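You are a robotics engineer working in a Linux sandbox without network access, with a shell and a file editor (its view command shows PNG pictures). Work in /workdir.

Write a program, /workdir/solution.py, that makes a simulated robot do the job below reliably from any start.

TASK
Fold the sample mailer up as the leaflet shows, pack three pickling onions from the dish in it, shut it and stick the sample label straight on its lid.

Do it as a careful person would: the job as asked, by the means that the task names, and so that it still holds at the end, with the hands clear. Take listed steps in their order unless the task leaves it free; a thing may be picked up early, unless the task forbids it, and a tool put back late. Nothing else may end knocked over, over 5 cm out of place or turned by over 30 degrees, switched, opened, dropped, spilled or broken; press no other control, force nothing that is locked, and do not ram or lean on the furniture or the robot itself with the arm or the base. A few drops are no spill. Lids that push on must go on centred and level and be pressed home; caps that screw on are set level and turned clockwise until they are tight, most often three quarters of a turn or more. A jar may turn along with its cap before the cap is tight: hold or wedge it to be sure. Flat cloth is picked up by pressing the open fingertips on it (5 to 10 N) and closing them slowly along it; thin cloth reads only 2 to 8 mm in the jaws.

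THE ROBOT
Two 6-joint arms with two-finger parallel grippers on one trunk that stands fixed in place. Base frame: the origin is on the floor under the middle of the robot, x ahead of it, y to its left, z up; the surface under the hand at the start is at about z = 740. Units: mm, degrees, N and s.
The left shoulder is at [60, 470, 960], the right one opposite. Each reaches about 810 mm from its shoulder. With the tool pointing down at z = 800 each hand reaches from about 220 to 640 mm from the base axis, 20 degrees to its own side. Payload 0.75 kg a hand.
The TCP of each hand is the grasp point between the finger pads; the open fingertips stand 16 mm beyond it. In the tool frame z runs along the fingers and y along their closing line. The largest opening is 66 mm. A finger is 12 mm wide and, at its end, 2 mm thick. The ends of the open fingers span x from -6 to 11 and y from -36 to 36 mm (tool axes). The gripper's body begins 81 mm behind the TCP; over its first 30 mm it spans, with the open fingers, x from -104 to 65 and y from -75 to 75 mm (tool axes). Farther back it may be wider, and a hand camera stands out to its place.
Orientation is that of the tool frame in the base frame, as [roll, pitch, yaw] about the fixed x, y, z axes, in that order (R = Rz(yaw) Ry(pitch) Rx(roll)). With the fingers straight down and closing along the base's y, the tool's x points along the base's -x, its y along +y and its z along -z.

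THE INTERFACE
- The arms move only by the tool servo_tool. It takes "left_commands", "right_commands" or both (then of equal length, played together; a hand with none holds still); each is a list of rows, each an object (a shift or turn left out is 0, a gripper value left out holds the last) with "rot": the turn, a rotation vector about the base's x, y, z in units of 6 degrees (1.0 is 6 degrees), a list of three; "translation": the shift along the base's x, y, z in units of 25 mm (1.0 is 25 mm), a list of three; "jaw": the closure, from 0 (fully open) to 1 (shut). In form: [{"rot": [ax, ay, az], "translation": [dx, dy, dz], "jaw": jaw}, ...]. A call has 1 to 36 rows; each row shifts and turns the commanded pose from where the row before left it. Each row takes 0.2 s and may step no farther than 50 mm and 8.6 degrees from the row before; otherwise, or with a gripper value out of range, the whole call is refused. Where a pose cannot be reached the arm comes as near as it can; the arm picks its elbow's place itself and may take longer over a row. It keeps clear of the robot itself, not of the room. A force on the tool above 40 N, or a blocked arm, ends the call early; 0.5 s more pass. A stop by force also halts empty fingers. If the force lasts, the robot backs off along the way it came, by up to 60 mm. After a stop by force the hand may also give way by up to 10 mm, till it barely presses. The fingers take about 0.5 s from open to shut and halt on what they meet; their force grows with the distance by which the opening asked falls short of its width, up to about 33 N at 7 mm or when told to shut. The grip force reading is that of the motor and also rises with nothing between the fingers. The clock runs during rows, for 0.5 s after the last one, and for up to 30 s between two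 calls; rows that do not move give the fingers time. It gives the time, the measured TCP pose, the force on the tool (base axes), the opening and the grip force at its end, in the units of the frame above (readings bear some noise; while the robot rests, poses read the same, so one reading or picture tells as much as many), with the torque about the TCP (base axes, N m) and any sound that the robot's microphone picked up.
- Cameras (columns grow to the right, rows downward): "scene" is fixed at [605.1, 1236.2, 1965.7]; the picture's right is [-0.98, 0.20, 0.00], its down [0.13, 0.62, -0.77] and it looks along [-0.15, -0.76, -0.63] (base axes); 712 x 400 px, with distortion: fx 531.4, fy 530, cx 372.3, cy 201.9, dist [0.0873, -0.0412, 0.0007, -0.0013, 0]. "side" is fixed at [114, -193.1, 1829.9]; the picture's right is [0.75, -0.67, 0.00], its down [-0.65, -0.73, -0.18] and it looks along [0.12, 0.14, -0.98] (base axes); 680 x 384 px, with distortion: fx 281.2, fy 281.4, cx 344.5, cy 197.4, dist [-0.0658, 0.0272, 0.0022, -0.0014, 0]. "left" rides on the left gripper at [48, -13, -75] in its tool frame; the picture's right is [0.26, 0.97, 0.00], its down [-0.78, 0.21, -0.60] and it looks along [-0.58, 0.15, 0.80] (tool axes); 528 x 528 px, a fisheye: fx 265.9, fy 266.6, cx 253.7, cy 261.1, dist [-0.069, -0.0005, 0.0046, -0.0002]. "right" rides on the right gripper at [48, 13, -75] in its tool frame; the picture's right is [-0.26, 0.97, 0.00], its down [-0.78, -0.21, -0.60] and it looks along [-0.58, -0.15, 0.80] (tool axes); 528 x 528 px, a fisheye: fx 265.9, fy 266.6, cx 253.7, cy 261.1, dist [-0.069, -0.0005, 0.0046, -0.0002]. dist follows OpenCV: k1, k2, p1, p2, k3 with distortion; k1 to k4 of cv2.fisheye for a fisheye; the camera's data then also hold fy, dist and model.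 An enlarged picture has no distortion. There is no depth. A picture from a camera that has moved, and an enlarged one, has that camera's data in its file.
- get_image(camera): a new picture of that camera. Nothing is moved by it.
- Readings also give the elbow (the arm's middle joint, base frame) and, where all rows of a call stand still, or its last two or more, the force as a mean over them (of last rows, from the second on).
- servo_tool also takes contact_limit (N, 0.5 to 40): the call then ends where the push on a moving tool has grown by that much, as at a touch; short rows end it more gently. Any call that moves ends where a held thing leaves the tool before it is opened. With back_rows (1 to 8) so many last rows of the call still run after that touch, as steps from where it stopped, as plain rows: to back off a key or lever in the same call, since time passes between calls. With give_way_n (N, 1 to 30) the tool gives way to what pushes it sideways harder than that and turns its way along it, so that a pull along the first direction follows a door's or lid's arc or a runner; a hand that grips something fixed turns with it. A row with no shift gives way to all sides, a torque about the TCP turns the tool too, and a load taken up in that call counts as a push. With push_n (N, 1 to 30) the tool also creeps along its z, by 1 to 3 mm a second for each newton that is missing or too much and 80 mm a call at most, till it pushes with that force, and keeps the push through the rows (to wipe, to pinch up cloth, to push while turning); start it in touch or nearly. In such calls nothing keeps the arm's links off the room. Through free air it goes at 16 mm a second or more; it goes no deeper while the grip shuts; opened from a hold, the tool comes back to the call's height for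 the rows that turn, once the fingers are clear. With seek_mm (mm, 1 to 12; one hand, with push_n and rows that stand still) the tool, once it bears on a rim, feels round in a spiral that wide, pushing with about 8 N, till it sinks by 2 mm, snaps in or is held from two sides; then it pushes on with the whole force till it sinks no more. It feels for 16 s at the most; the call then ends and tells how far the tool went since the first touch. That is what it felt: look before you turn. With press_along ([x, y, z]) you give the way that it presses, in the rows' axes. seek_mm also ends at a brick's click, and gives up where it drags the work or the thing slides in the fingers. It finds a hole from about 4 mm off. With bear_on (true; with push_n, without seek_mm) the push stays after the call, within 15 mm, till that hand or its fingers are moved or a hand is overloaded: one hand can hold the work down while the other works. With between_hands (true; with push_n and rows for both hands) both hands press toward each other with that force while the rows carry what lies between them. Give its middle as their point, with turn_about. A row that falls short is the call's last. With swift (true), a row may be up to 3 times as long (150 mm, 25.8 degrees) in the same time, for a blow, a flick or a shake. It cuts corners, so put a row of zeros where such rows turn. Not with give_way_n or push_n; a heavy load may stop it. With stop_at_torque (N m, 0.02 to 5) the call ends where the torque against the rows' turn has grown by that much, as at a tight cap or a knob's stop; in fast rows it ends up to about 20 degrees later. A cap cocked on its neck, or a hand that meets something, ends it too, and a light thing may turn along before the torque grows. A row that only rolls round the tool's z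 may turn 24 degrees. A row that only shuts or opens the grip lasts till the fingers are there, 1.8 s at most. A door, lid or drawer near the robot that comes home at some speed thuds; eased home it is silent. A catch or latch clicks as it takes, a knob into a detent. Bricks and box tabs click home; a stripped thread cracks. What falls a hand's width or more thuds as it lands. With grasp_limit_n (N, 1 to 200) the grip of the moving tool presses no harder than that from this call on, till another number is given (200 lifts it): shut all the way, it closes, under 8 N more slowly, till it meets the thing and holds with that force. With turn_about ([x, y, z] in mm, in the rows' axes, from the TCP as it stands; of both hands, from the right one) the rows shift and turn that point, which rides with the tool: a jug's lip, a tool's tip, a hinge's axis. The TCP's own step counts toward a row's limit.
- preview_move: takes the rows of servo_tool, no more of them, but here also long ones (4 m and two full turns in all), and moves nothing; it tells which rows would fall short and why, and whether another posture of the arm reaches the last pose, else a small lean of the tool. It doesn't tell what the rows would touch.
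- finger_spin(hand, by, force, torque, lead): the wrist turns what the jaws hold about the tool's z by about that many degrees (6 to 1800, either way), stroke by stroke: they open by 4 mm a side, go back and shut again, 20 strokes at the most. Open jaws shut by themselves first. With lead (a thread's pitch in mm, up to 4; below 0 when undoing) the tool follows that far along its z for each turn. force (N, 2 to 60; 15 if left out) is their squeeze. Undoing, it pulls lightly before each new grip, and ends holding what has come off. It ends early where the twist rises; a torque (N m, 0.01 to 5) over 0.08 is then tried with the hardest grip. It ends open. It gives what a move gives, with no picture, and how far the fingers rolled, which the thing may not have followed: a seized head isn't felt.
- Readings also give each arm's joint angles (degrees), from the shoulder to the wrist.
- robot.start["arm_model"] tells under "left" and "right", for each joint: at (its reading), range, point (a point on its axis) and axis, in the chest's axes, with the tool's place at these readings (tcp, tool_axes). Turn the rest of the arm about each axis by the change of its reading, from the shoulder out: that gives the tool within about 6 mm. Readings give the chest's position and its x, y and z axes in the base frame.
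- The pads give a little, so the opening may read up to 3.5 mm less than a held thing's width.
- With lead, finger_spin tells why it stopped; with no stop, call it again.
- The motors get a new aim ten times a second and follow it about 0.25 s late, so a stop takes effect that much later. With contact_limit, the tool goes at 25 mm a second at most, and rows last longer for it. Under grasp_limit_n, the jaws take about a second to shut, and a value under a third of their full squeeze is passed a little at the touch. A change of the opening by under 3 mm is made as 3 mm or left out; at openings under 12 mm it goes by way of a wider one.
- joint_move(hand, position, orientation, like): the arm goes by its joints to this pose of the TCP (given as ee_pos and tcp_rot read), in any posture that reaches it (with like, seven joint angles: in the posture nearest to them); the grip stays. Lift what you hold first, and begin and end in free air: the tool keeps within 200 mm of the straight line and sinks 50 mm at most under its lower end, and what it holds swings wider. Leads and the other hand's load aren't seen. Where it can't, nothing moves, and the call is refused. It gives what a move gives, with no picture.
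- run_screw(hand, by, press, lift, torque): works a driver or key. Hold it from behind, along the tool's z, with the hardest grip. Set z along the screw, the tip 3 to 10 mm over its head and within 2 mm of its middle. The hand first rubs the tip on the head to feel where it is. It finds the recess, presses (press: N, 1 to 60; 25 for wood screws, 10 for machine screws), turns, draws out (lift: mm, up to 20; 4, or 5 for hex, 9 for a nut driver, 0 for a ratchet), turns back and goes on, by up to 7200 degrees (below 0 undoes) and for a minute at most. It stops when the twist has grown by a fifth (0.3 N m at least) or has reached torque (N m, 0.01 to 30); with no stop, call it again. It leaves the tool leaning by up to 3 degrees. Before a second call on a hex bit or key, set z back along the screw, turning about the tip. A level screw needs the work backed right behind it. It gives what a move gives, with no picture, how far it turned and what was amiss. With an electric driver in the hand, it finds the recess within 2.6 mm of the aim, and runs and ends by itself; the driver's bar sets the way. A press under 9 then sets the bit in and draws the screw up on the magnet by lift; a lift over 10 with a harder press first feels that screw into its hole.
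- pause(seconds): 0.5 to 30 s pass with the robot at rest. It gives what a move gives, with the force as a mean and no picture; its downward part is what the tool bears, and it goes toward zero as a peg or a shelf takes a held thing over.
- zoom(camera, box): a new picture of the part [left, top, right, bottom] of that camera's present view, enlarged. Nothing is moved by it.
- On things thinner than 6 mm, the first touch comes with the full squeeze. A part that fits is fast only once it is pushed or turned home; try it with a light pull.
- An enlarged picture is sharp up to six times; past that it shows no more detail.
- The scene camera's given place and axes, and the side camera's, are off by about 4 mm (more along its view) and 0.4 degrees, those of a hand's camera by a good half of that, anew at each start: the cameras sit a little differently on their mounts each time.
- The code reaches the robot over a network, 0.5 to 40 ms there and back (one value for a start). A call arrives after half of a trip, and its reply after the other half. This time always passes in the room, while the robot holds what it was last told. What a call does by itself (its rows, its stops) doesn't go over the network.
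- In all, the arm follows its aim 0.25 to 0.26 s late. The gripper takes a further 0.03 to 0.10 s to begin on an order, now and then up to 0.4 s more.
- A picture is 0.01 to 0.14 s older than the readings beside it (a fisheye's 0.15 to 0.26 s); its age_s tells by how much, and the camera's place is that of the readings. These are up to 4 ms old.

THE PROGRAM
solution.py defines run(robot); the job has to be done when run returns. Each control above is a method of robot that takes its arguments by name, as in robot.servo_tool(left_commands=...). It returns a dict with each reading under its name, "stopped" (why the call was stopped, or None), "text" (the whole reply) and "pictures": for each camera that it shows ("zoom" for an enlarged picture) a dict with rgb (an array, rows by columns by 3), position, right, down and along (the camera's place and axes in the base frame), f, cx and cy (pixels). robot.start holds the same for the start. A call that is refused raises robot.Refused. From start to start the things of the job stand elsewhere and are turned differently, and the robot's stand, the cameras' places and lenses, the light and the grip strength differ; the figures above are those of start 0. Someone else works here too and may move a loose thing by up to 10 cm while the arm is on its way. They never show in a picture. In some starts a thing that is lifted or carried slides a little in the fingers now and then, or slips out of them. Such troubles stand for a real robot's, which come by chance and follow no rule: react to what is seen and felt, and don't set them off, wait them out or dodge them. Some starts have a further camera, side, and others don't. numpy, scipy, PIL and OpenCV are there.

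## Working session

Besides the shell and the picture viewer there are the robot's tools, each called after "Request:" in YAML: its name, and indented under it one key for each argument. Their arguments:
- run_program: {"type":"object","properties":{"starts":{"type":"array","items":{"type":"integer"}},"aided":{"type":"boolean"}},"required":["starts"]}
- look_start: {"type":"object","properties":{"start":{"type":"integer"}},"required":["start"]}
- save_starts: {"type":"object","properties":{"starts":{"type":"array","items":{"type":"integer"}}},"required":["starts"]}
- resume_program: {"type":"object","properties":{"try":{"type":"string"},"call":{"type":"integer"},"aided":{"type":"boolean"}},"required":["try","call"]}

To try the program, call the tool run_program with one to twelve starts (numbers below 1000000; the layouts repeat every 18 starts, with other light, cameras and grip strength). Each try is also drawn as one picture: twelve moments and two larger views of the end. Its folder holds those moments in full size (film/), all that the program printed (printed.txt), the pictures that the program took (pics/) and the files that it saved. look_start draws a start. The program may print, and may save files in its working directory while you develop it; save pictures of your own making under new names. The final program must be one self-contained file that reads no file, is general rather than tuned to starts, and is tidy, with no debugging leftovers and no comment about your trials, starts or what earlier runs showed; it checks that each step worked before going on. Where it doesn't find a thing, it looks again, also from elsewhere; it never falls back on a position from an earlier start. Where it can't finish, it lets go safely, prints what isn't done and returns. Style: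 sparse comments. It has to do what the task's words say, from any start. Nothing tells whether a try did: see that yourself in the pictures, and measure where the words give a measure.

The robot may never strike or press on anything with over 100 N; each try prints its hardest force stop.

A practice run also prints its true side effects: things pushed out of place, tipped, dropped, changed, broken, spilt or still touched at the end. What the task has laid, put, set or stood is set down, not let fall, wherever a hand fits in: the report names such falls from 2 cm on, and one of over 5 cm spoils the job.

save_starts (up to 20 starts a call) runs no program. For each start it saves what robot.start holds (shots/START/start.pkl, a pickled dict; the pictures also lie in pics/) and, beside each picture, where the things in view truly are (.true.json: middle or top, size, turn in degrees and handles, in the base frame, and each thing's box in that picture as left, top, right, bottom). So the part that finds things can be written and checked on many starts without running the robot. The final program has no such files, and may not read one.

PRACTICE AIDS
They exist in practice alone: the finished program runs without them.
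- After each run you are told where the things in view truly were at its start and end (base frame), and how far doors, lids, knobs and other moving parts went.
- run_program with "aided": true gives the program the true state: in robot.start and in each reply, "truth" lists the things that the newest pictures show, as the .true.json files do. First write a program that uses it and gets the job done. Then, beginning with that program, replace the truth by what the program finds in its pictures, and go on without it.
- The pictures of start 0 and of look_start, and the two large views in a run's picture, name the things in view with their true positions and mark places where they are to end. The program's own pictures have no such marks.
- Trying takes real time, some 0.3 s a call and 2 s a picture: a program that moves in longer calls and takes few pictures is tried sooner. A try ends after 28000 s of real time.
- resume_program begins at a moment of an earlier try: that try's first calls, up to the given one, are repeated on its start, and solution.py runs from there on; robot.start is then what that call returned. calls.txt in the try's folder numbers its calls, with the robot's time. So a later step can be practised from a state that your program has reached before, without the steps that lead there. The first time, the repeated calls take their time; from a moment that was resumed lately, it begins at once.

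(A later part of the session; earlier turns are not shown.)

```bash
cd /workdir && cat src/h_fold.py
```

```text
def suffix(side):
    return "R" if side > 0 else "L"


def arc(a, r):
    """A point at that angle and distance from a side wall's foot."""
    return 98.3 + r * cos(a), 1.5 + r * sin(a)


class Folder(Bench):
    """The folds of the leaflet. Creases spring back by nearly half, so each is bent well past square."""

    def __init__(self, rig, mailer):
        super().__init__(rig, mailer)
        self.pressed, self.clicked = {}, set()

    def steady(self, side):
        """Holds the mailer by its base, between the raised walls."""
        self.hold(side, (39, -5), lean(23, -15), vec(0.5, 1, 0), height=90)

    def pin_base(self, gap=6):
        """Holds the base near the back wall, where the front wall won't reach."""
        self.hold(-1, (-28, 30), lean(28), vec(0.1, 1, 0), height=90, gap=gap)

    def pin_strip(self):
        """Holds the mailer by its flat left strip, clear of the walls that fold over the base."""
        self.hold(-1, (189, 8), lean(25, 17), facing(25, 17, 90), height=100)

    def wall_pose(self, end, a, r, u, roll, heading=0.0, tilt=58.0, force=0.0, gap=66.0, side=1):
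        """A hand's lower finger outside the back (end 1) or front wall, at an angle and a distance from its foot."""
        flip, out, inward = vec(1, end, 1), vec(0, cos(a), sin(a)), vec(0, -sin(a), cos(a))
        T = self.tool(side, flip * (vec(u, 56.5, 1.5) + r * out - 2 * inward), flip * lean(tilt, heading),
                      vec(0, -cos(roll), -end * sin(roll)), flip * vec(0, sin(roll), -cos(roll)), gap)
        return T, 1 - gap / 66, self.along(side, force * flip * inward)

    def bear(self, name, at, radius, rest):
        """Presses a wall down till the finger has truly come to its angle: further, if the wall came to rest short before."""
        hand = self.hand(1)
        angle = self.pressed[name] + (88 - rest) / 0.7 if name in self.pressed else 154
        for a in range(150, 180, 3):
            stopped = self.rig.move({hand: [at(a)]}, speed=4)
            self.pressed[name] = a + np.degrees((hand.T - hand.aimed)[:3, 3] @ unit(at(a)[2]) / radius)
            log("   touch bear", a, self.pressed[name], np.linalg.norm(hand.force))
            if stopped or self.pressed[name] > angle - 1 or np.linalg.norm(hand.force) > 30:
                break
        log("bear", a, self.pressed[name], np.linalg.norm(hand.force))

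    def lift_back(self):
        """Bends the lid's right wing off the table, slips a finger under it, and raises lid and back wall."""
        rig, hand, at = self.rig, self.hand(1), partial(self.wall_pose, 1)
        self.travel({hand: (self.tool(1, vec(150, 60, 70), lean(10)), 0)})
        self.hold(-1, (30, 180), lean(35), force=14)
        for v in (187, 184, 190):
            self.scoop(1, (87.3, v), (1, 0), 55.2, 30, 4.5)
            self.look(wingR=(0, 20))
            if self.angle("wingR") > 4.5:
                break
        self.lift_off(-1)
        self.hold(-1, (51, -12), lean(46, -15), facing(46, -15, 12))
        self.go(1, at(3, 130, 160, 0)[0], 0)
        rig.move({hand: [at(1.5, 130, 150, 0), at(1.5, 130, 130, 0), at(4, 130, 110, 0)]}, speed=6)
        rig.move({hand: [at(12, 128, 95, 10), at(25, 125, 82, 25), at(45, 120, 75, 45, 5), at(70, 115, 70, 70, 10),
                         at(98, 110, 70, 90, 12)]}, speed=6, spin=4)
        self.expect(back=48)
        rig.move({hand: [at(70, 115, 70, 70, 10), at(40, 120, 70, 50, 5)]}, speed=8)
        rig.fly({hand: [at(38, 115, 175, 50, 5)]}, speed=15)
        self.lift_off(-1)
        self.look(back=(0, 70))
        if self.angle("back") < 30:
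            raise Failed("the finger missed the lid")

    def behind_back(self, u, side=1):
        a = self.mailer.angles["back"] - 14
        return self.wall_pose(1, a, 108, u, a + 10, 8, side=side)

    def straddle_back(self, side):
        """Brings a hand's fingers to either side of the lid."""
        self.go(side, self.behind_back(180, side)[0], 0, 100)
        self.rig.fly({self.hand(side): [self.behind_back(70, side)]}, speed=15)

    def crease_back(self, hard):
        """Turns the back wall over toward the base, and presses it if it is to stand upright."""
        rig, hand, at, rest = self.rig, self.hand(1), partial(self.wall_pose, 1), self.angle("back")
        self.straddle_back(1)
        over = [at(95, 96, 70, 90, 12), at(120, 84, 72, 100, 25, 52, 1), at(140 if hard else 130, 73, 76, 106, 33, 47, 2)]
        self.expect(back=130)
        rig.move({hand: over}, speed=6, spin=4)
        if hard:
            self.bear("back", lambda a: at(a, 68, 76, 106, 35, 46, 5), 68, rest)
        rep(self, 'over', 'wingR', 'backearR', 'lid', 'back')
        self.expect(back=85 if hard else 65)
        rig.move({hand: [(T, 0, np.zeros(3)) for T, _, _ in over[::-1]] + [self.behind_back(u) for u in (70, 180)]}, speed=10)

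    def rock(self):
        """Tips the mailer back by its lid, which lifts all of its front off the table. Tells the way back."""
        rig, hand = self.rig, self.hand(-1)

        def at(a):
            return self.tool(-1, vec(55, 50.5 + 130 * cos(a), 1.5 + 130 * sin(a)), lean(40, -50), facing(40, -50, -90))

        first = self.mailer.angles["back"]
        self.go(-1, at(first + 9), 1, 120)
        self.confirm()
        a = first - 16
        for _ in range(5):
            rig.move({hand: [at(a)]}, speed=5)
            self.expect(back=a - 4)
            self.look(back=(a - 14, first), tilt=(0, 28))
            if 12.5 < self.mailer.angles["tilt"] < 21:
                return [at(a + 12), at(first + 12)]
            a = max(a + self.mailer.angles["tilt"] - 17, 25)
        raise Failed("the mailer won't tip back")

    def lift_front(self):
        """Slips a finger under the tipped front wall, presses the base back down and raises the wall."""
        rig, hand, at = self.rig, self.hand(1), partial(self.wall_pose, -1)
        release = self.rock()
        self.go(1, at(18, 56, 156, 3, 0, 62)[0], 0)
        rig.move({hand: [at(20, 48, 110, 8, 0, 66), at(22, 45, 78, 14, 0, 66)]}, speed=10)
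        rep(self, 'under', 'front', 'back')
        rig.move({self.hand(-1): release}, speed=8)
        rep(self, 'released', 'front', 'back')
        self.expect(back=self.mailer.angles["back"] + self.mailer.angles["tilt"], tilt=0)
        self.pin_base(20)
        rep(self, 'pressed', 'front', 'back', 'frontearR')
        self.look(front=(0, 40), frontearR=(0, 40), back=(45, 80))
        rig.move({hand: [at(30, 46, 76, 28, 0, 65), at(45, 48, 74, 45, 5, 62)]}, speed=5, spin=4)

    def straddle_front(self):
        at, a = partial(self.wall_pose, -1), min(self.mailer.angles["front"] - 18, 62)
        self.go(1, at(a, 85, 72, a + 14, 5)[0], 0, 110)
        self.rig.fly({self.hand(1): [at(a, 50, 72, a + 14, 5)]}, speed=12)

    def crease_front(self):
        """Turns the front wall, which the right hand straddles, over onto the base and presses it."""
        rig, hand, at, rest = self.rig, self.hand(1), partial(self.wall_pose, -1), self.angle("front")
        over = [at(70, 50, 72, 72, 10), at(95, 50, 72, 88, 12), at(120, 51, 72, 84, 16, 54, 1, 50), at(140, 52, 72, 78, 18, 49, 3, 40)]
        self.expect(front=145)
        rig.move({hand: over}, speed=5, spin=4)
        self.bear("front", lambda a: at(a, 53, 72, 76, 18, 48, 5, 40), 53, rest)
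        rep(self, 'over', 'front', 'back', 'frontearR')
        self.expect(front=86)
        rig.move({hand: [(T, jaw, np.zeros(3)) for T, jaw, _ in over[:0:-1]] + [at(66, r, 72, 80, 5) for r in (50, 90)]}, speed=10)

    def ear(self, side, end, force):
        """end is 1 at the back wall and -1 at the front wall."""
        rig, hand = self.rig, self.hand(side)
        name = ("back" if end > 0 else "front") + "ear" + suffix(side)

        def at(a, r, w, force=0.0):
            out, inward = vec(cos(a), -end * sin(a), 0), vec(-sin(a), -end * cos(a), 0)
            tip = vec(95, end * 58.5, w) + r * out - (3 + 6 * abs(cos(a))) * inward
            tilt, heading = np.interp(a, (-55, -20), (53, 46)), np.interp(a, (30, 110), (-10, -17 - 7 * end))
            T = self.tool(side, tip, lean(tilt, heading), facing(tilt, heading, 0))
            return T, 1, self.along(side, force * (inward - 0.3 * Z))

        first = -50 if self.angle(name) < 40 else min(self.angle(name), 80) - 26
        self.go(side, at(first, 50, 70)[0], 1, height=70)
        rig.fly({hand: [at(first, 44, 36)[0]]})
        self.expect(**{name: 130})
        path = [at(a, r, w, 0.02 * a) for a, r, w in ((0, 42, 30), (30, 42, 24), (55, 40, 18), (80, 38, 13), (105, 38, 11), (130, 38, 11))
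                if a > first]
        rig.move({hand: path + [at(153 + 6 * end + force, 38, 11, force)]}, speed=6)
        rig.wait(1)
        rep(self, name, name, 'front', 'back')
        self.expect(**{name: 84})
        rig.move({hand: [at(a, r, w) for a, r, w in ((125, 40, 12), (100, 42, 16), (70, 48, 25), (45, 57, 42), (35, 62, 70))]}, speed=10)
        self.look(**{name: (0, 100), "back" if end > 0 else "front": (65, 95)})

    def right_up(self):
        """Folding the ears leaves the walls leaning out; a nudge by the left hand brings them back to where they were creased."""
        rig, hand = self.rig, self.hand(-1)

        def front(a):
            return self.tool(-1, vec(62, -65 - 52 * cos(a), 52 * sin(a)), lean(20, -40)), 1

        aims = {"front": 88, "back": 88.5}
        for _ in range(3):
            short = [name for name, least in (("front", 85), ("back", 86)) if self.angle(name) < least]
            if "front" in short:
                clear = self.angle("front") - 16
                self.go(-1, *front(clear), 100)
                rig.move({hand: [front(aims["front"])] * 2}, speed=4)
                rep(self, 'nudged %.0f' % aims['front'], 'front', 'back')
                rig.move({hand: [front(clear)]}, speed=8)
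            if "back" in short:
                self.straddle_back(-1)
                rig.move({hand: [self.wall_pose(1, aims["back"], 100, 70, 90, 12, side=-1)] * 2}, speed=6, spin=4)
                rep(self, 'nudged %.0f' % aims['back'], 'front', 'back')
                rig.move({hand: [self.behind_back(u, -1) for u in (70, 180)]}, speed=10)
            if short:
                self.expect(**dict.fromkeys(short, 86))
                self.look(front=(70, 95), back=(70, 95))
            for name in short:
                aims[name] += np.clip(87.5 - self.angle(name), 0, 4)

    def roll_pose(self, side, u, w, tilt, gap, pitch=0.0, inward=0.0, down=0.0):
        """The tip of the finger that is nearer the mailer's middle; the jaws lie across a side wall."""
        T = self.tool(side, vec(u, pitch / 3 - 5, w), turn(X, pitch) @ lean(tilt), -Y, -X, gap)
        return T, 1 - gap / 66, self.along(side, -vec(inward, 0, down))

    def loosen(self, side):
        """Bends a side strip off the table and sweeps it upright once."""
        rig, hand, s = self.rig, self.hand(side), suffix(side)
        for v in (0, -5, 5, 0):
            self.scoop(side, (166.6, v), (1, 0), 67.7, 66, 4.5, height=75)
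            self.look(**{"inner" + s: (0, 50), "top" + s: (0, 30)})
            if self.mailer.angles["inner" + s] + self.mailer.angles["top" + s] > 22:
                break
        else:
            raise Failed("a side wall won't come off the table")

        def ramp(u, w, tilt, force=0):
            return self.tool(side, vec(u, 0, w), lean(tilt), -Y, X), 0, self.along(side, -force * X)

        rig.fly({hand: [ramp(238, 55, 12), ramp(232, 14, 16)]})
        rig.move({hand: [ramp(207, 14, 28, 1)] + [ramp(*arc(a, 100), 28, 1) for a in range(15, 91, 15)]}, speed=6)
        rep(self, 'swept', 'outer' + s, 'top' + s, 'inner' + s)
        rig.move({hand: [ramp(*p) for p in ((*arc(70, 106), 25), (170, 95, 20), (200, 140, 15), (235, 140, 15))]}, speed=14)
        self.look(**{"outer" + s: (0, 50), "inner" + s: (10, 60)}, front=(60, 95), back=(60, 95))

    def strip_path(self, side, *points):
        return {self.hand(side): [self.roll_pose(side, *p) for p in points]}

    def raise_strip(self, side):
        """Stands a loosened strip up against the ears and breaks its top over them."""
        rig, path, s = self.rig, partial(self.strip_path, side), suffix(side)
        N = ('outer' + s, 'top' + s, 'inner' + s, 'front', 'back')
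        self.go(side, *self.roll_pose(side, 225, 130, 25, 30)[:2], 110)
        rig.fly(path((215, 62, 38, 30), (195, 52, 38, 30), (*arc(28, 88), 38, 30)), within=1.5)
        rep(self, 'out', *N)
        rig.move(path((*arc(40, 74), 38, 30, 0, 1), (*arc(60, 74), 38, 45, 0, 1), (*arc(80, 74), 33, 58, 0, 2),
                      (97, 75, 30, 58, 0, 3)), speed=4, spin=4)
        rep(self, 'up', *N)
        # Pressing close to the inner crease makes the top crease give instead.
        for p in ((93, 74, 30, 58, 0, 3, 2), (90, 71, 30, 58, 0, 3, 4), (88, 67, 28, 58, 5, 2, 5),
                  (87, 63, 25, 58, 10, 1, 5), (86, 58, 20, 58, 16, 0, 4)):
            rig.move(path(p, p), speed=3, spin=4)
        rep(self, 'break', *N)
        rig.move(path((76, 50, 14, 50, 22), (60, 34, 13, 48, 26)), speed=4, spin=4)

    def stand_roll(self, side):
        """The outer finger stands a rolled wall up, if it has sprung open."""
        path = partial(self.strip_path, side)
        self.go(side, *self.roll_pose(side, 112, 115, 55, 66)[:2], 100)
        self.rig.fly(path((110, 92, 55, 66)))
        self.rig.move(path((68, 92, 55, 66, 0, 1), (80, 80, 57, 42, 0, 1)), speed=6)

    def press_ridge(self, side):
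        """The face of the inner finger presses the top of a rolled wall flat."""
        rig, hand, path, s = self.rig, self.hand(side), partial(self.strip_path, side), suffix(side)
        N = ('outer' + s, 'top' + s, 'inner' + s, 'front', 'back')
        self.stand_roll(side)
        rig.move(path((84, 70, 58, 36, 0, 1, 2)), speed=6)
        rep(self, 'up', *N)
        for w, down in ((66, 6), (64, 11), (63, 15)):
            rig.move(path(*[(83, w, 58, 36, 0, 1, down)] * 2), speed=3)
            if np.linalg.norm(hand.force) > 24:
                break
        rep(self, 'ridge %s' % hand.force, *N)
        rig.move(path((83, 80, 58, 50), (105, 120, 50, 60)), speed=10)

    def tuck_in(self, side):
        """Pinches the inner wall against the outer one and drags it down, so that its tabs drop into their slots."""
        rig, hand, path, s = self.rig, self.hand(side), partial(self.strip_path, side), suffix(side)
        N = ('outer' + s, 'top' + s, 'inner' + s, 'front', 'back')
        rig.move(path((58, 20, 12, 46, 26)), speed=4, spin=4)
        rep(self, 'wide', *N)
        rig.move(path(*[(u, 20, 8, gap, 26) for u, gap in ((64, 38), (64, 38), (73, 29), (73, 29), (80, 21), (80, 21))]))
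        rep(self, 'pinch %.0f' % hand.width, *N)
        for grip in (20, 200, 200):
            rig.move(path(*[(92, 22, 4, 0, 26)] * 6), grasp_limit_n=grip)
            rep(self, 'pinch %.0f g%.0f' % (hand.width, rig.reply[hand.name + '_grasp_force']), *N)
            if hand.width < 12:
                break
        for w in (21, 17, 13, 10):
            rig.move(path(*[(92, w, 4, 0, 26, 0, 12)] * 2), speed=3, grasp_limit_n=20)
            rep(self, 'drag %.0f %s %s' % (hand.width, hand.force, self.mailer.T[:3, :3].T @ (hand.T - hand.aimed)[:3, 3]), *N)
            if rig.clicks > 1 or np.linalg.norm(hand.force) > 29:
                break
        rig.move(path(*[(88, w + 2, 4, 14, 26)] * 3, *[(82, 18, 6, 26, 26)] * 2), grasp_limit_n=200)
        rep(self, 'eased %.0f' % hand.width, *N)
        rig.move(path((78, 30, 8, 36, 26), (78, 60, 12, 40, 26), (86, 115, 15, 40, 26)), speed=12)
        rep(self, 'off', *N)
        self.expect(**{"outer" + s: 70, "top" + s: 60, "inner" + s: 80})

    def roll(self, side):
        """Rolls a loosened strip over the ears till its tabs click home."""
        rig, path, s = self.rig, partial(self.strip_path, side), suffix(side)
        rig.clicks = 0
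        if self.angle("outer" + s) < 44:
            self.raise_strip(side)
        else:
            self.stand_roll(side)
            rig.move(path((70, 72, 42, 42, 10, 1), (62, 58, 24, 42, 22, 1), (59, 38, 13, 43, 26)), speed=4, spin=4)
        self.tuck_in(side)
        self.press_ridge(side)
        self.expect(**{"outer" + s: 90, "top" + s: 88, "inner" + s: 92})
        if rig.clicks:
            self.clicked.add(side)

    def carry(self, place):
        """Takes the mailer by its finished left wall and slides it to a place."""
        rig, hand = self.rig, self.hand(-1)
        self.go(-1, *self.roll_pose(-1, 74, 90, 0, 40, 26)[:2], 110)
        self.confirm()
        rig.fly({hand: [self.roll_pose(-1, 74, 30, 0, 40, 26)]}, within=1.5)
        rig.move({hand: [self.roll_pose(-1, 92, 30, 0, 4, 26)] * 5}, grasp_limit_n=15)
        self.slide(place)

    def slide(self, place):
        self.mailer.place = place
        self.rig.fly({self.hand(-1): [self.roll_pose(-1, 92, 30, 0, 4, 26)]}, speed=15, within=1.5)

    def let_go(self):
        rig, hand = self.rig, self.hand(-1)
        rig.move({hand: [(hand.aimed, None, np.zeros(3))] + [self.roll_pose(-1, 74, 30, 0, 40, 26)] * 3}, grasp_limit_n=200)
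        rig.fly({hand: [self.roll_pose(-1, 74, 95, 0, 40, 26)]})
```

```bash
cd /workdir && cat src/i_pack.py src/j_label.py src/k_run.py
```

```text
class Packer(Folder):
    """The onions and the lid."""

    def onions(self, shots):
        """The onions in view: those outside the mailer, and (in its frame) those in it."""
        found = [(p, apply(inv(self.mailer.T), p)) for p in find_onions(shots, self.mailer)]
        return [p for p, q in found if np.any(np.abs(q[:2]) > (100, 60))], [q for _, q in found if np.all(np.abs(q[:2]) < (85, 50))]

    def find_dish(self, least):
        """Looks for loose onions, from further places while fewer than that many show. The dish lies along their row."""
        rig, hand = self.rig, self.hand(-1)
        for at in ((330, 330, 950), (420, 280, 960), (300, 420, 940), (330, 120, 980)):
            self.go(-1, pose(aim(-Z, -X), at), 0)
            loose = self.onions([rig.shot(name) for name in (hand.name, *rig.fixed)])[0]
            if len(loose) >= least:
                break
        if len(loose) >= 3:
            middle = np.mean(loose[:3], 0)
            self.row = np.linalg.svd(loose[:3] - middle)[2][0]
            dish = pose(np.column_stack([self.row, np.cross(Z, self.row), Z]), (*middle[:2], TABLE))
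            self.around["dish"] = apply(dish, box_points((-122, -47, 0), (122, 47, 18), 10))
        self.around["onions"] = np.reshape([p + box_points((-18, -18, -18), (18, 18, 22)) for p in loose], (-1, 3))
        log("onions", loose)
        return loose

    def grasp_pose(self, middle):
        """A hand over an onion, pitched as it will be in the mailer, with its camera on a side that the arm allows."""
        for side in (-1, 1):
            hand = self.hand(side)
            for across in (self.row, np.cross(Z, self.row)):
                for camera in sorted((np.cross(Z, across), np.cross(across, Z)), key=lambda d: d @ vec(1, side, 0)):
                    T = pose(aim(camera * sin(20) - Z * cos(20), camera), middle + 4 * Z)
                    with suppress(OutOfReach):
                        if min(hand.posture(shifted(T, up * Z))[4] for up in (0, 90)) > 15 and clearance(T, 0, BOUNDS) > 5:
                            return side, T
        raise OutOfReach("an onion lies out of reach")

    def pick(self, middle):
        """Takes up an onion, following it if it has been moved. Tells which hand has it."""
        rig = self.rig
        for _ in range(3):
            side, T = self.grasp_pose(middle)
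            hand = self.hand(side)
            self.go(side, shifted(T, 75 * Z), 0.1, 100)
            near = self.onions([rig.shot(hand.name)])[0]
            if not near:
                raise Moved("an onion has been moved")
            middle, last = min(near, key=lambda p: np.linalg.norm(p - middle)), middle
            log("onion", last, middle, [t['centre'] for t in rig.robot.get_image(camera=hand.name).get('truth', []) if t['name'] == 'pickling onion'])
            if np.linalg.norm(middle - last) < 20:
                break
        T = shifted(T, middle - last)
        rig.fly({hand: [shifted(T, -40 * T[:3, 2])]}, within=1.5)
        rig.move({hand: [T]}, speed=10)
        rig.move({hand: [(T, 1)] * 8}, grasp_limit_n=8)
        log("grip", hand.width, rig.reply['left_grasp_force'], (hand.T - T)[:3, 3])
        rig.move({hand: [shifted(T, 80 * Z)]}, speed=16)
        if not 28 < hand.width < 56:
            raise Failed("an onion was missed")
        return side

    def put(self, side, u, v):
        """Sets the onion in a hand on the mailer's floor."""
        rig, hand = self.rig, self.hand(side)
        for _ in range(3):
            back = turn(X, np.interp(v, (-22, 20), (8, 24))) @ lean(-side * u / 4.5)
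            T = self.tool(side, vec(side * u, v, 29) - 16 * back, back, Y)
            self.go(side, shifted(T, 85 * Z), 1, 105)
            if self.look() < 6:
                break
        if not 28 < hand.width < 56:
            raise Failed("an onion slipped")
        rig.fly({hand: [shifted(T, 12 * Z)]}, speed=12, within=2)
        rig.move({hand: [T]}, speed=4)
        rep(self, 'set %s' % (hand.T - T)[:3, 3])
        rig.move({hand: [(hand.aimed, 1 - min(hand.width + 11, 66) / 66)] * 4}, grasp_limit_n=200)
        rig.move({hand: [shifted(T, 85 * Z)]}, speed=12)

    def count(self, expected):
        """Looks into the mailer, from further places while fewer onions show than are expected."""
        shots = []
        for u, tilt in ((15, 10), (50, 5), (-25, 20)):
            self.go(-1, self.tool(-1, vec(u, -20, 120), turn(X, 25) @ lean(tilt), Y), 0, 130)
            shots.append(self.rig.shot("left"))
            self.packed = self.onions(shots)[1]
            log("packed", self.packed)
            if len(self.packed) >= expected:
                break

    def on_lid(self, side, u, s, n, tilt, gap, finger=False):
        """Jaws across the lid; s runs up from its hinge and n out of its inner face. finger: the tip on that side is meant."""
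        F = panel_frames(self.mailer.angles)["lid"]
        back, camera = F[:3, :3] @ vec(sin(tilt), cos(tilt), 0), F[:3, :3] @ vec(-cos(tilt), sin(tilt), 0)
        return self.tool(side, apply(F, (u, 121.4 + s, n)), back, camera, F[:3, 2] if finger else None, gap), 1 - gap / 66

    def hold_lid(self):
        rig, hand, at = self.rig, self.hand(-1), partial(self.on_lid, -1)
        self.go(-1, *at(170, 100, 0, 75, 50))
        self.confirm()
        rig.fly({hand: [at(70, 72, 0, 75, 50)]}, speed=15, within=1.5)
        rig.move({hand: [at(70, 72, 0, 75, 0)] * 4}, grasp_limit_n=200)

    def flap_path(self, side, hinge, out, tilt, force=0.0):
        """One finger sweeps a flap of the lid round to its inner face while the other passes behind the lid."""
        return [(*self.on_lid(side, *vec(*hinge) + d * vec(*out), n, tilt, 66, True), self.along(side, -force * push * Y))
                for d, n, push in ((75, -20, 0), (40, -20, 0), (40, 10, 1), (36, 33, 1), (26, 44, 1), (8, 48, 0.7), (-14, 42, 0.3), (-30, 31, 0))]

    def crease_flap(self, side, hinge, out, tilt, gap):
        rig, hand, path = self.rig, self.hand(side), self.flap_path(side, hinge, out, tilt, 2.5)
        self.go(side, *path[0][:2])
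        rig.fly({hand: [path[1]]}, speed=15)
        holder = self.hand(-side)
        for T, jaw, push in path[2:]:
            rig.move({hand: [(T, jaw, push)], holder: [(holder.aimed, None, -push)]}, speed=6)
            rep(self, 'swept %s %s' % tuple(self.mailer.T[:3, :3].T @ (h.T - h.aimed)[:3, 3] for h in rig.hands), 'wingL', 'wingR', 'tuck', 'lid')
        tip = vec(*hinge) - 36 * vec(*out)
        rig.move({hand: [self.on_lid(side, *tip, n, tilt, g) for n, g in ((-2, 52), (2, 38), (gap / 2 + 2, gap + 12), *[(gap / 2, gap)] * 4)]},
                 speed=4, grasp_limit_n=15)
        rep(self, 'squeezed %.1f' % hand.width, 'wingL', 'wingR', 'tuck', 'lid', 'back')

    def leave_flap(self, side, hinge, out, tilt):
        rig, hand, path = self.rig, self.hand(side), self.flap_path(side, hinge, out, tilt)
        clear = self.on_lid(side, *vec(*hinge) + 75 * vec(*out), 36, tilt, 66, True)
        rig.move({hand: [(hand.aimed, 0)] * 2 + path[:3:-1] + [clear]}, speed=8, grasp_limit_n=200)
        rep(self, 'left', 'wingL', 'wingR', 'tuck', 'lid', 'back')

    def crease_lid(self):
        rig, tuck, wing = self.rig, ((22, 109.8), (0, 1), 30), ((87.3, 60), (1, 0), 60)
        self.hold_lid()
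        self.crease_flap(1, *tuck, 22)
        self.leave_flap(1, *tuck)
        self.expect(tuck=80)
        self.crease_flap(1, *wing, 0)
        self.expect(wingR=170)
        rig.move({self.hand(-1): [self.on_lid(-1, 70, 72, 0, 75, 50)] * 3 + [self.on_lid(-1, 170, 100, 0, 75, 50)]}, speed=12)
        self.crease_flap(-1, *wing, 0)
        self.expect(wingR=90, wingL=90)
        self.leave_flap(-1, *wing)
        self.leave_flap(1, *wing)

    def corner_pose(self, lid, tuck, s, r=28):
        """One fingertip on the lid, s from its hinge, and the other on the tuck flap."""
        frames = panel_frames({**self.mailer.angles, "lid": lid, "tuck": tuck})
        rear, front = apply(frames["lid"], (15, 121.4 + s, -2)), apply(frames["tuck"], (15, 231.2 + r, -2))
        gap = np.linalg.norm(rear - front)
        back = np.cross(X, rear - front) / gap * cos(20) + X * sin(20)
        return self.tool(1, (rear + front) / 2, back, X), 1 - gap / 66

    def shut(self):
        rig, hand = self.rig, self.hand(1)
        N = ('lid', 'tuck', 'back', 'front', 'wingL', 'wingR')
        lid = self.mailer.angles["lid"]
        T, _ = self.corner_pose(lid, 120, 96)
        self.go(1, shifted(T, 60 * Z), 1 - 56 / 66, 200)
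        self.confirm()
        rig.fly({hand: [shifted(T, 30 * Z)]}, within=1.5)
        rig.move({hand: [shifted(T, 15 * Z), (T, 1 - 44 / 66)]}, speed=5)
        rep(self, 'down', *N)
        for a, t, s in ((lid, 120, 96), (15, 120, 94), (30, 120, 91), (45, 120, 88), (56, 120, 86), (66, 118, 84)):
            rig.move({hand: [self.corner_pose(a, t, s)] * 2}, speed=5, spin=4)
            rep(self, 'arc %s' % (self.mailer.T[:3, :3].T @ (hand.T - hand.aimed)[:3, 3]), *N)

        def on_top(a, pitch, gap):
            at = apply(panel_frames({**self.mailer.angles, "lid": a})["lid"], (15, 205, -2))
            return self.tool(1, at, turn(X, pitch) @ lean(20), X, Y, gap), 1 - gap / 66

        for a, pitch, gap in ((68, 30, 44), (72, 20, 60), (82, 10, 66), (91, 5, 66), (95, 5, 66)):
            rig.move({hand: [on_top(a, pitch, gap)] * 2}, speed=4, spin=4)
            rep(self, 'top %s' % (self.mailer.T[:3, :3].T @ (hand.T - hand.aimed)[:3, 3]), *N, pic=(0, 0, 70) if a in (68,) else None)
        self.lift_off(1)
        self.expect(lid=90, tuck=90)


LID_TOP = 67.5


class Labeller(Packer):
    """The label: its free end is curled up between upright fingers, then it is laid on the lid."""

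    def find_label(self):
        """Where the label lies on its feeder."""
        rig, hand = self.rig, self.hand(1)
        for at in ((340, -385, 940), (400, -330, 980), (300, -440, 960)):
            self.go(1, pose(aim(-Z, -X), at), 0)
            shots = [rig.shot(hand.name)]
            if (place := spot_label(shots)) is not None:
                place, clear = fit_label(shots, place)
                log("label", place, round(clear, 2))
                if clear > 0.2:
                    self.around["feeder"] = apply(label_frame(place, TABLE), box_points((-22, -60, 0), (99, 60, 76), 10))
                    return place
        raise Failed("there is no label on the feeder")

    def take_label(self):
        rig, hand = self.rig, self.hand(1)
        place = self.find_label()
        self.go(1, label_frame(place) @ pose(aim(-Z, -Y), (10, 45, 60)), 0)
        place, clear = fit_label([rig.shot(hand.name)], place, reach=6)
        log("label", place, round(clear, 2))
        if clear < 0.2:
            raise Moved("the label has been moved")
        L = label_frame(place)

        def at(along, up, gap=66.0, tilt=8):
            """The tip of the finger on the robot's side, measured from the label's free end."""
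            R = aim(-lean(-tilt), -Y)
            return L @ pose(R, vec(along - 45, 0, up) - R @ (2, -np.sign(R[0, 1]) * gap / 2, 16)), 1 - gap / 66

        self.go(1, *at(-5, 20), 100)
        self.land({hand: at(-5, -9.2)[0]}, 3)
        rig.move({hand: [(*at(-4, -8), np.zeros(3))] * 2}, speed=3)
        rig.move({hand: [at(1, -6), at(5, -2), at(11, 4), at(17, 9)]}, speed=2)
        label_state(self, 'curl', L)
        rig.move({hand: [at(17, 9, gap) for gap in (58, 50, 42, 34, 26, 18, 10, 0, 0, 0)]}, speed=4, grasp_limit_n=200)
        rig.move({hand: [at(40, 35, 0), at(85, 85, 0), at(95, 110, 0)]}, speed=4.5)
        label_state(self, 'off', L)

    def lay_label(self, free=63):
        rig, hand, holder = self.rig, self.hand(1), self.hand(-1)

        def at(v, w, slope=50, gap=0):
            """The lower fingertip, measured from where the label's far end is to lie."""
            return self.tool(1, vec(17, 41 + v, LID_TOP + w), lean(90 - slope, -90), X, -Y, gap), 1 - gap / 66

        for _ in range(3):
            self.go(1, *at(-free * cos(50), free * sin(50) + 20), 170)
            if self.look() < 6:
                break
        rig.fly({hand: [at(-free * cos(50), free * sin(50) + 4)]}, within=1)
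        rig.move({hand: [at(-(free - 1.5) * cos(a), (free - 1.5) * sin(a)) for a in (46, 46, 35, 22, 8, 8)]}, speed=3)
        label_state(self, 'lay', self.mailer.T)
        T = self.tool(-1, vec(-12, 24, LID_TOP), lean(52, 15), facing(52, 15, 90))
        self.go(-1, shifted(T, 22 * Z), 1, 120)
        self.touch({holder: T}, 6)
        rig.move({hand: [at(1.5 - free, 7, 50, gap) for gap in (7, 14, 20, 20)]})
        rig.move({hand: [at(-20 - free, 8, 50, 20), at(-38 - free, 8, 52, 20)]}, speed=3)
        label_state(self, 'pulled', self.mailer.T)
        self.lift_off(1, -1)

    def label_on_lid(self):
        """The label's place on the lid (u, v and its turn from straight), if it is there."""
        rig, T = self.rig, self.mailer.T
        self.go(1, self.tool(1, vec(45, 0, 140), lean(10), -X), 1, 140)
        place, clear = fit_label([rig.shot("right")], vec(*apply(T, (17, 0, 0))[:2], self.mailer.place[2] + 90), TABLE + LID_TOP, 20)
        found = vec(*apply(inv(T), (*place[:2], TABLE))[:2], place[2] - self.mailer.place[2] - 90)
        log("on lid", found, round(clear, 2))
        return found if clear > 0.25 else None

    def smooth_label(self, u, v):
        """Wipes the label down from end to end while the other hand holds the lid."""
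        rig, hand = self.rig, self.hand(1)

        def at(along):
            return self.tool(1, vec(u, v + along, LID_TOP), lean(25, -20), facing(25, -20, 0))

        T = self.tool(-1, vec(55, 0, LID_TOP), lean(25))
        self.travel({hand: (shifted(at(39), 20 * Z), 1), self.hand(-1): (shifted(T, 20 * Z), 1)}, 120)
        self.confirm()
        self.touch({self.hand(-1): T}, 9)
        height = self.touch({hand: at(39)}, 4)[0]
        rig.move({hand: [(shifted(at(along), height * Z), 1, self.along(1, vec(0, -2, -4))) for along in (35, -45)]}, speed=5)
        label_state(self, 'wiped', self.mailer.T)
        self.lift_off(1, -1)


EAR = 82


class Job(Labeller):
    """The steps in their order, each repeated till it is seen to have worked."""

    def __init__(self, rig, mailer):
        super().__init__(rig, mailer)
        self.row, self.packed, self.label = X, [], None

    def withdraw(self, let_go):
        """Takes both hands clear; after a mishap they first let go and back off along their fingers."""
        for hand in self.rig.hands:
            if let_go:
                jaw, T = max(0, 1 - (hand.width + 16) / 66), hand.aimed
                with suppress(OutOfReach):
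                    self.rig.move({hand: [(T, jaw, np.zeros(3))] * 3 + [shifted(T, 10 * Z - 45 * T[:3, 2])]}, speed=8, grasp_limit_n=200)
            elif hand.push.any():
                self.lift_off(-hand.side)
        self.park(1, -1)

    def attempt(self, step, done, enough=None, tries=3, **ranges):
        """Runs a step and looks, with the creases that it works on anywhere in their ranges."""
        moved = 0
        while tries and not done():
            trouble = None
            mark(self, step)
            try:
                step()
            except Failed as error:
                trouble = error
                log("TROUBLE", error, trace())
            self.withdraw(trouble)
            self.look(**ranges)
            moved += isinstance(trouble, Moved)
            tries -= not isinstance(trouble, Moved) or moved > 3
        if not (enough or done)():
            raise Failed(trouble or "it did not hold")

    def survey(self):
        if len(self.find_dish(3)) < 3:
            raise Failed("three onions are not to be seen")
        self.find_label()
        self.park(1, -1)
        self.look()

    def raise_back(self):
        self.bring("back")
        if self.angle("back") < 30:
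            self.lift_back()
        self.pin_strip()
        self.crease_back(False)

    def raise_front(self):
        self.bring("front")
        if self.angle("front") < 40:
            self.lift_front()
        else:
            self.pin_base()
            self.straddle_front()
        self.crease_front()

    def square_back(self):
        self.bring("front")
        self.pin_strip()
        self.crease_back(True)

    def ears(self, side):
        self.bring("ears" + suffix(side))
        self.steady(-side)
        for end, name in ((-1, "frontear"), (1, "backear")):
            if (angle := self.angle(name + suffix(side))) < EAR:
                self.ear(side, end, 3 if angle < 50 else 5)

    def side_wall(self, side):
        if side < 0:
            self.bring("sideL", 1 if self.angle("outerL") < 15 else 5)
            self.steady(1)
        else:
            self.carry(self.lane("sideR")[0])
            self.rig.move({self.hand(-1): [(self.hand(-1).aimed, 1, -14 * Z)] * 2}, grasp_limit_n=200)
            self.look()
        if self.angle("outer" + suffix(side)) < 15:
            self.loosen(side)
        if side < 0:
            self.right_up()
        self.roll(side)
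        if side > 0:
            self.park(1)
            self.slide(self.lane("box")[0])
            self.let_go()

    def fold(self):
        at_least = lambda least, *names: lambda: self.angle(*names) >= least
        self.attempt(self.raise_back, at_least(52, "back"), back=(0, 90), backearL=(-30, 0), backearR=(-30, 0))
        self.attempt(self.raise_front, at_least(85, "front"), at_least(78, "front"), 4,
                     front=(0, 100), back=(30, 90), frontearL=(-40, 0), frontearR=(-40, 10))
        self.attempt(self.square_back, at_least(85, "back"), at_least(78, "back"),
                     back=(40, 100), backearL=(-40, 0), backearR=(-40, 0), wingR=(-5, 10))
        walls = {"front": (60, 95), "back": (60, 95)}
        for side in (-1, 1):
            names = [end + "ear" + suffix(side) for end in ("front", "back")]
            self.attempt(partial(self.ears, side), at_least(EAR, *names), at_least(74, *names), **walls, **dict.fromkeys(names, (0, 100)))
        for side in (-1, 1):
            outer, top, inner = (name + suffix(side) for name in ("outer", "top", "inner"))
            self.attempt(partial(self.side_wall, side), lambda: side in self.clicked, at_least(84, outer),
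                         **walls, **{outer: (0, 95), inner: (0, 110), top: (0, 90)})

    def pack_one(self):
        self.bring("box")
        loose = self.find_dish(3 - len(self.packed))
        if loose:
            u, v = max(((-46, 20), (46, 20), (0, -22), (0, 20), (-46, -18), (46, -18)),
                       key=lambda spot: min([np.linalg.norm(p[:2] - spot) for p in self.packed] + [54]))
            self.put(self.pick(min(loose, key=lambda p: p[1])), u, v)
        self.count(len(self.packed) + 1)

    def pack(self):
        self.attempt(self.pack_one, lambda: len(self.packed) >= 3, tries=7)

    def fold_flaps(self):
        self.bring("box")
        self.crease_lid()

    def lower_lid(self):
        self.bring("box")
        self.shut()

    def close(self):
        flaps = ("wingL", "wingR", "tuck")
        self.attempt(self.fold_flaps, lambda: self.angle(*flaps) > 62, lid=(-10, 40), **dict.fromkeys(flaps, (0, 110)))
        self.attempt(self.lower_lid, lambda: self.angle("lid") > 85, lid=(0, 95))

    def place_label(self):
        self.bring("box")
        self.take_label()
        self.lay_label()
        self.park(1, -1, height=120)
        self.look()
        self.label = self.label_on_lid()

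    def stick(self):
        self.attempt(self.place_label, lambda: self.label is not None)
        self.smooth_label(*self.label[:2])


def run(robot):
    rig = Rig(robot)
    job, todo = Job(rig, None), ["folding the mailer", "packing the onions", "shutting the lid", "sticking on the label"]
    begin(job)
    try:
        job.mailer = calibrate(rig)
        job.survey()
        for stage in (job.fold, job.pack, job.close, job.stick):
            stage()
            todo.pop(0)
        job.withdraw(False)
    except (Failed, robot.Refused) as error:
        log("GAVE UP", error, trace())
        print(f"Not done: {', '.join(todo) or 'clearing the hands'} ({error}).")
        with suppress(Failed, robot.Refused):
            if job.mailer:
                job.withdraw(True)
    finish(job)
```

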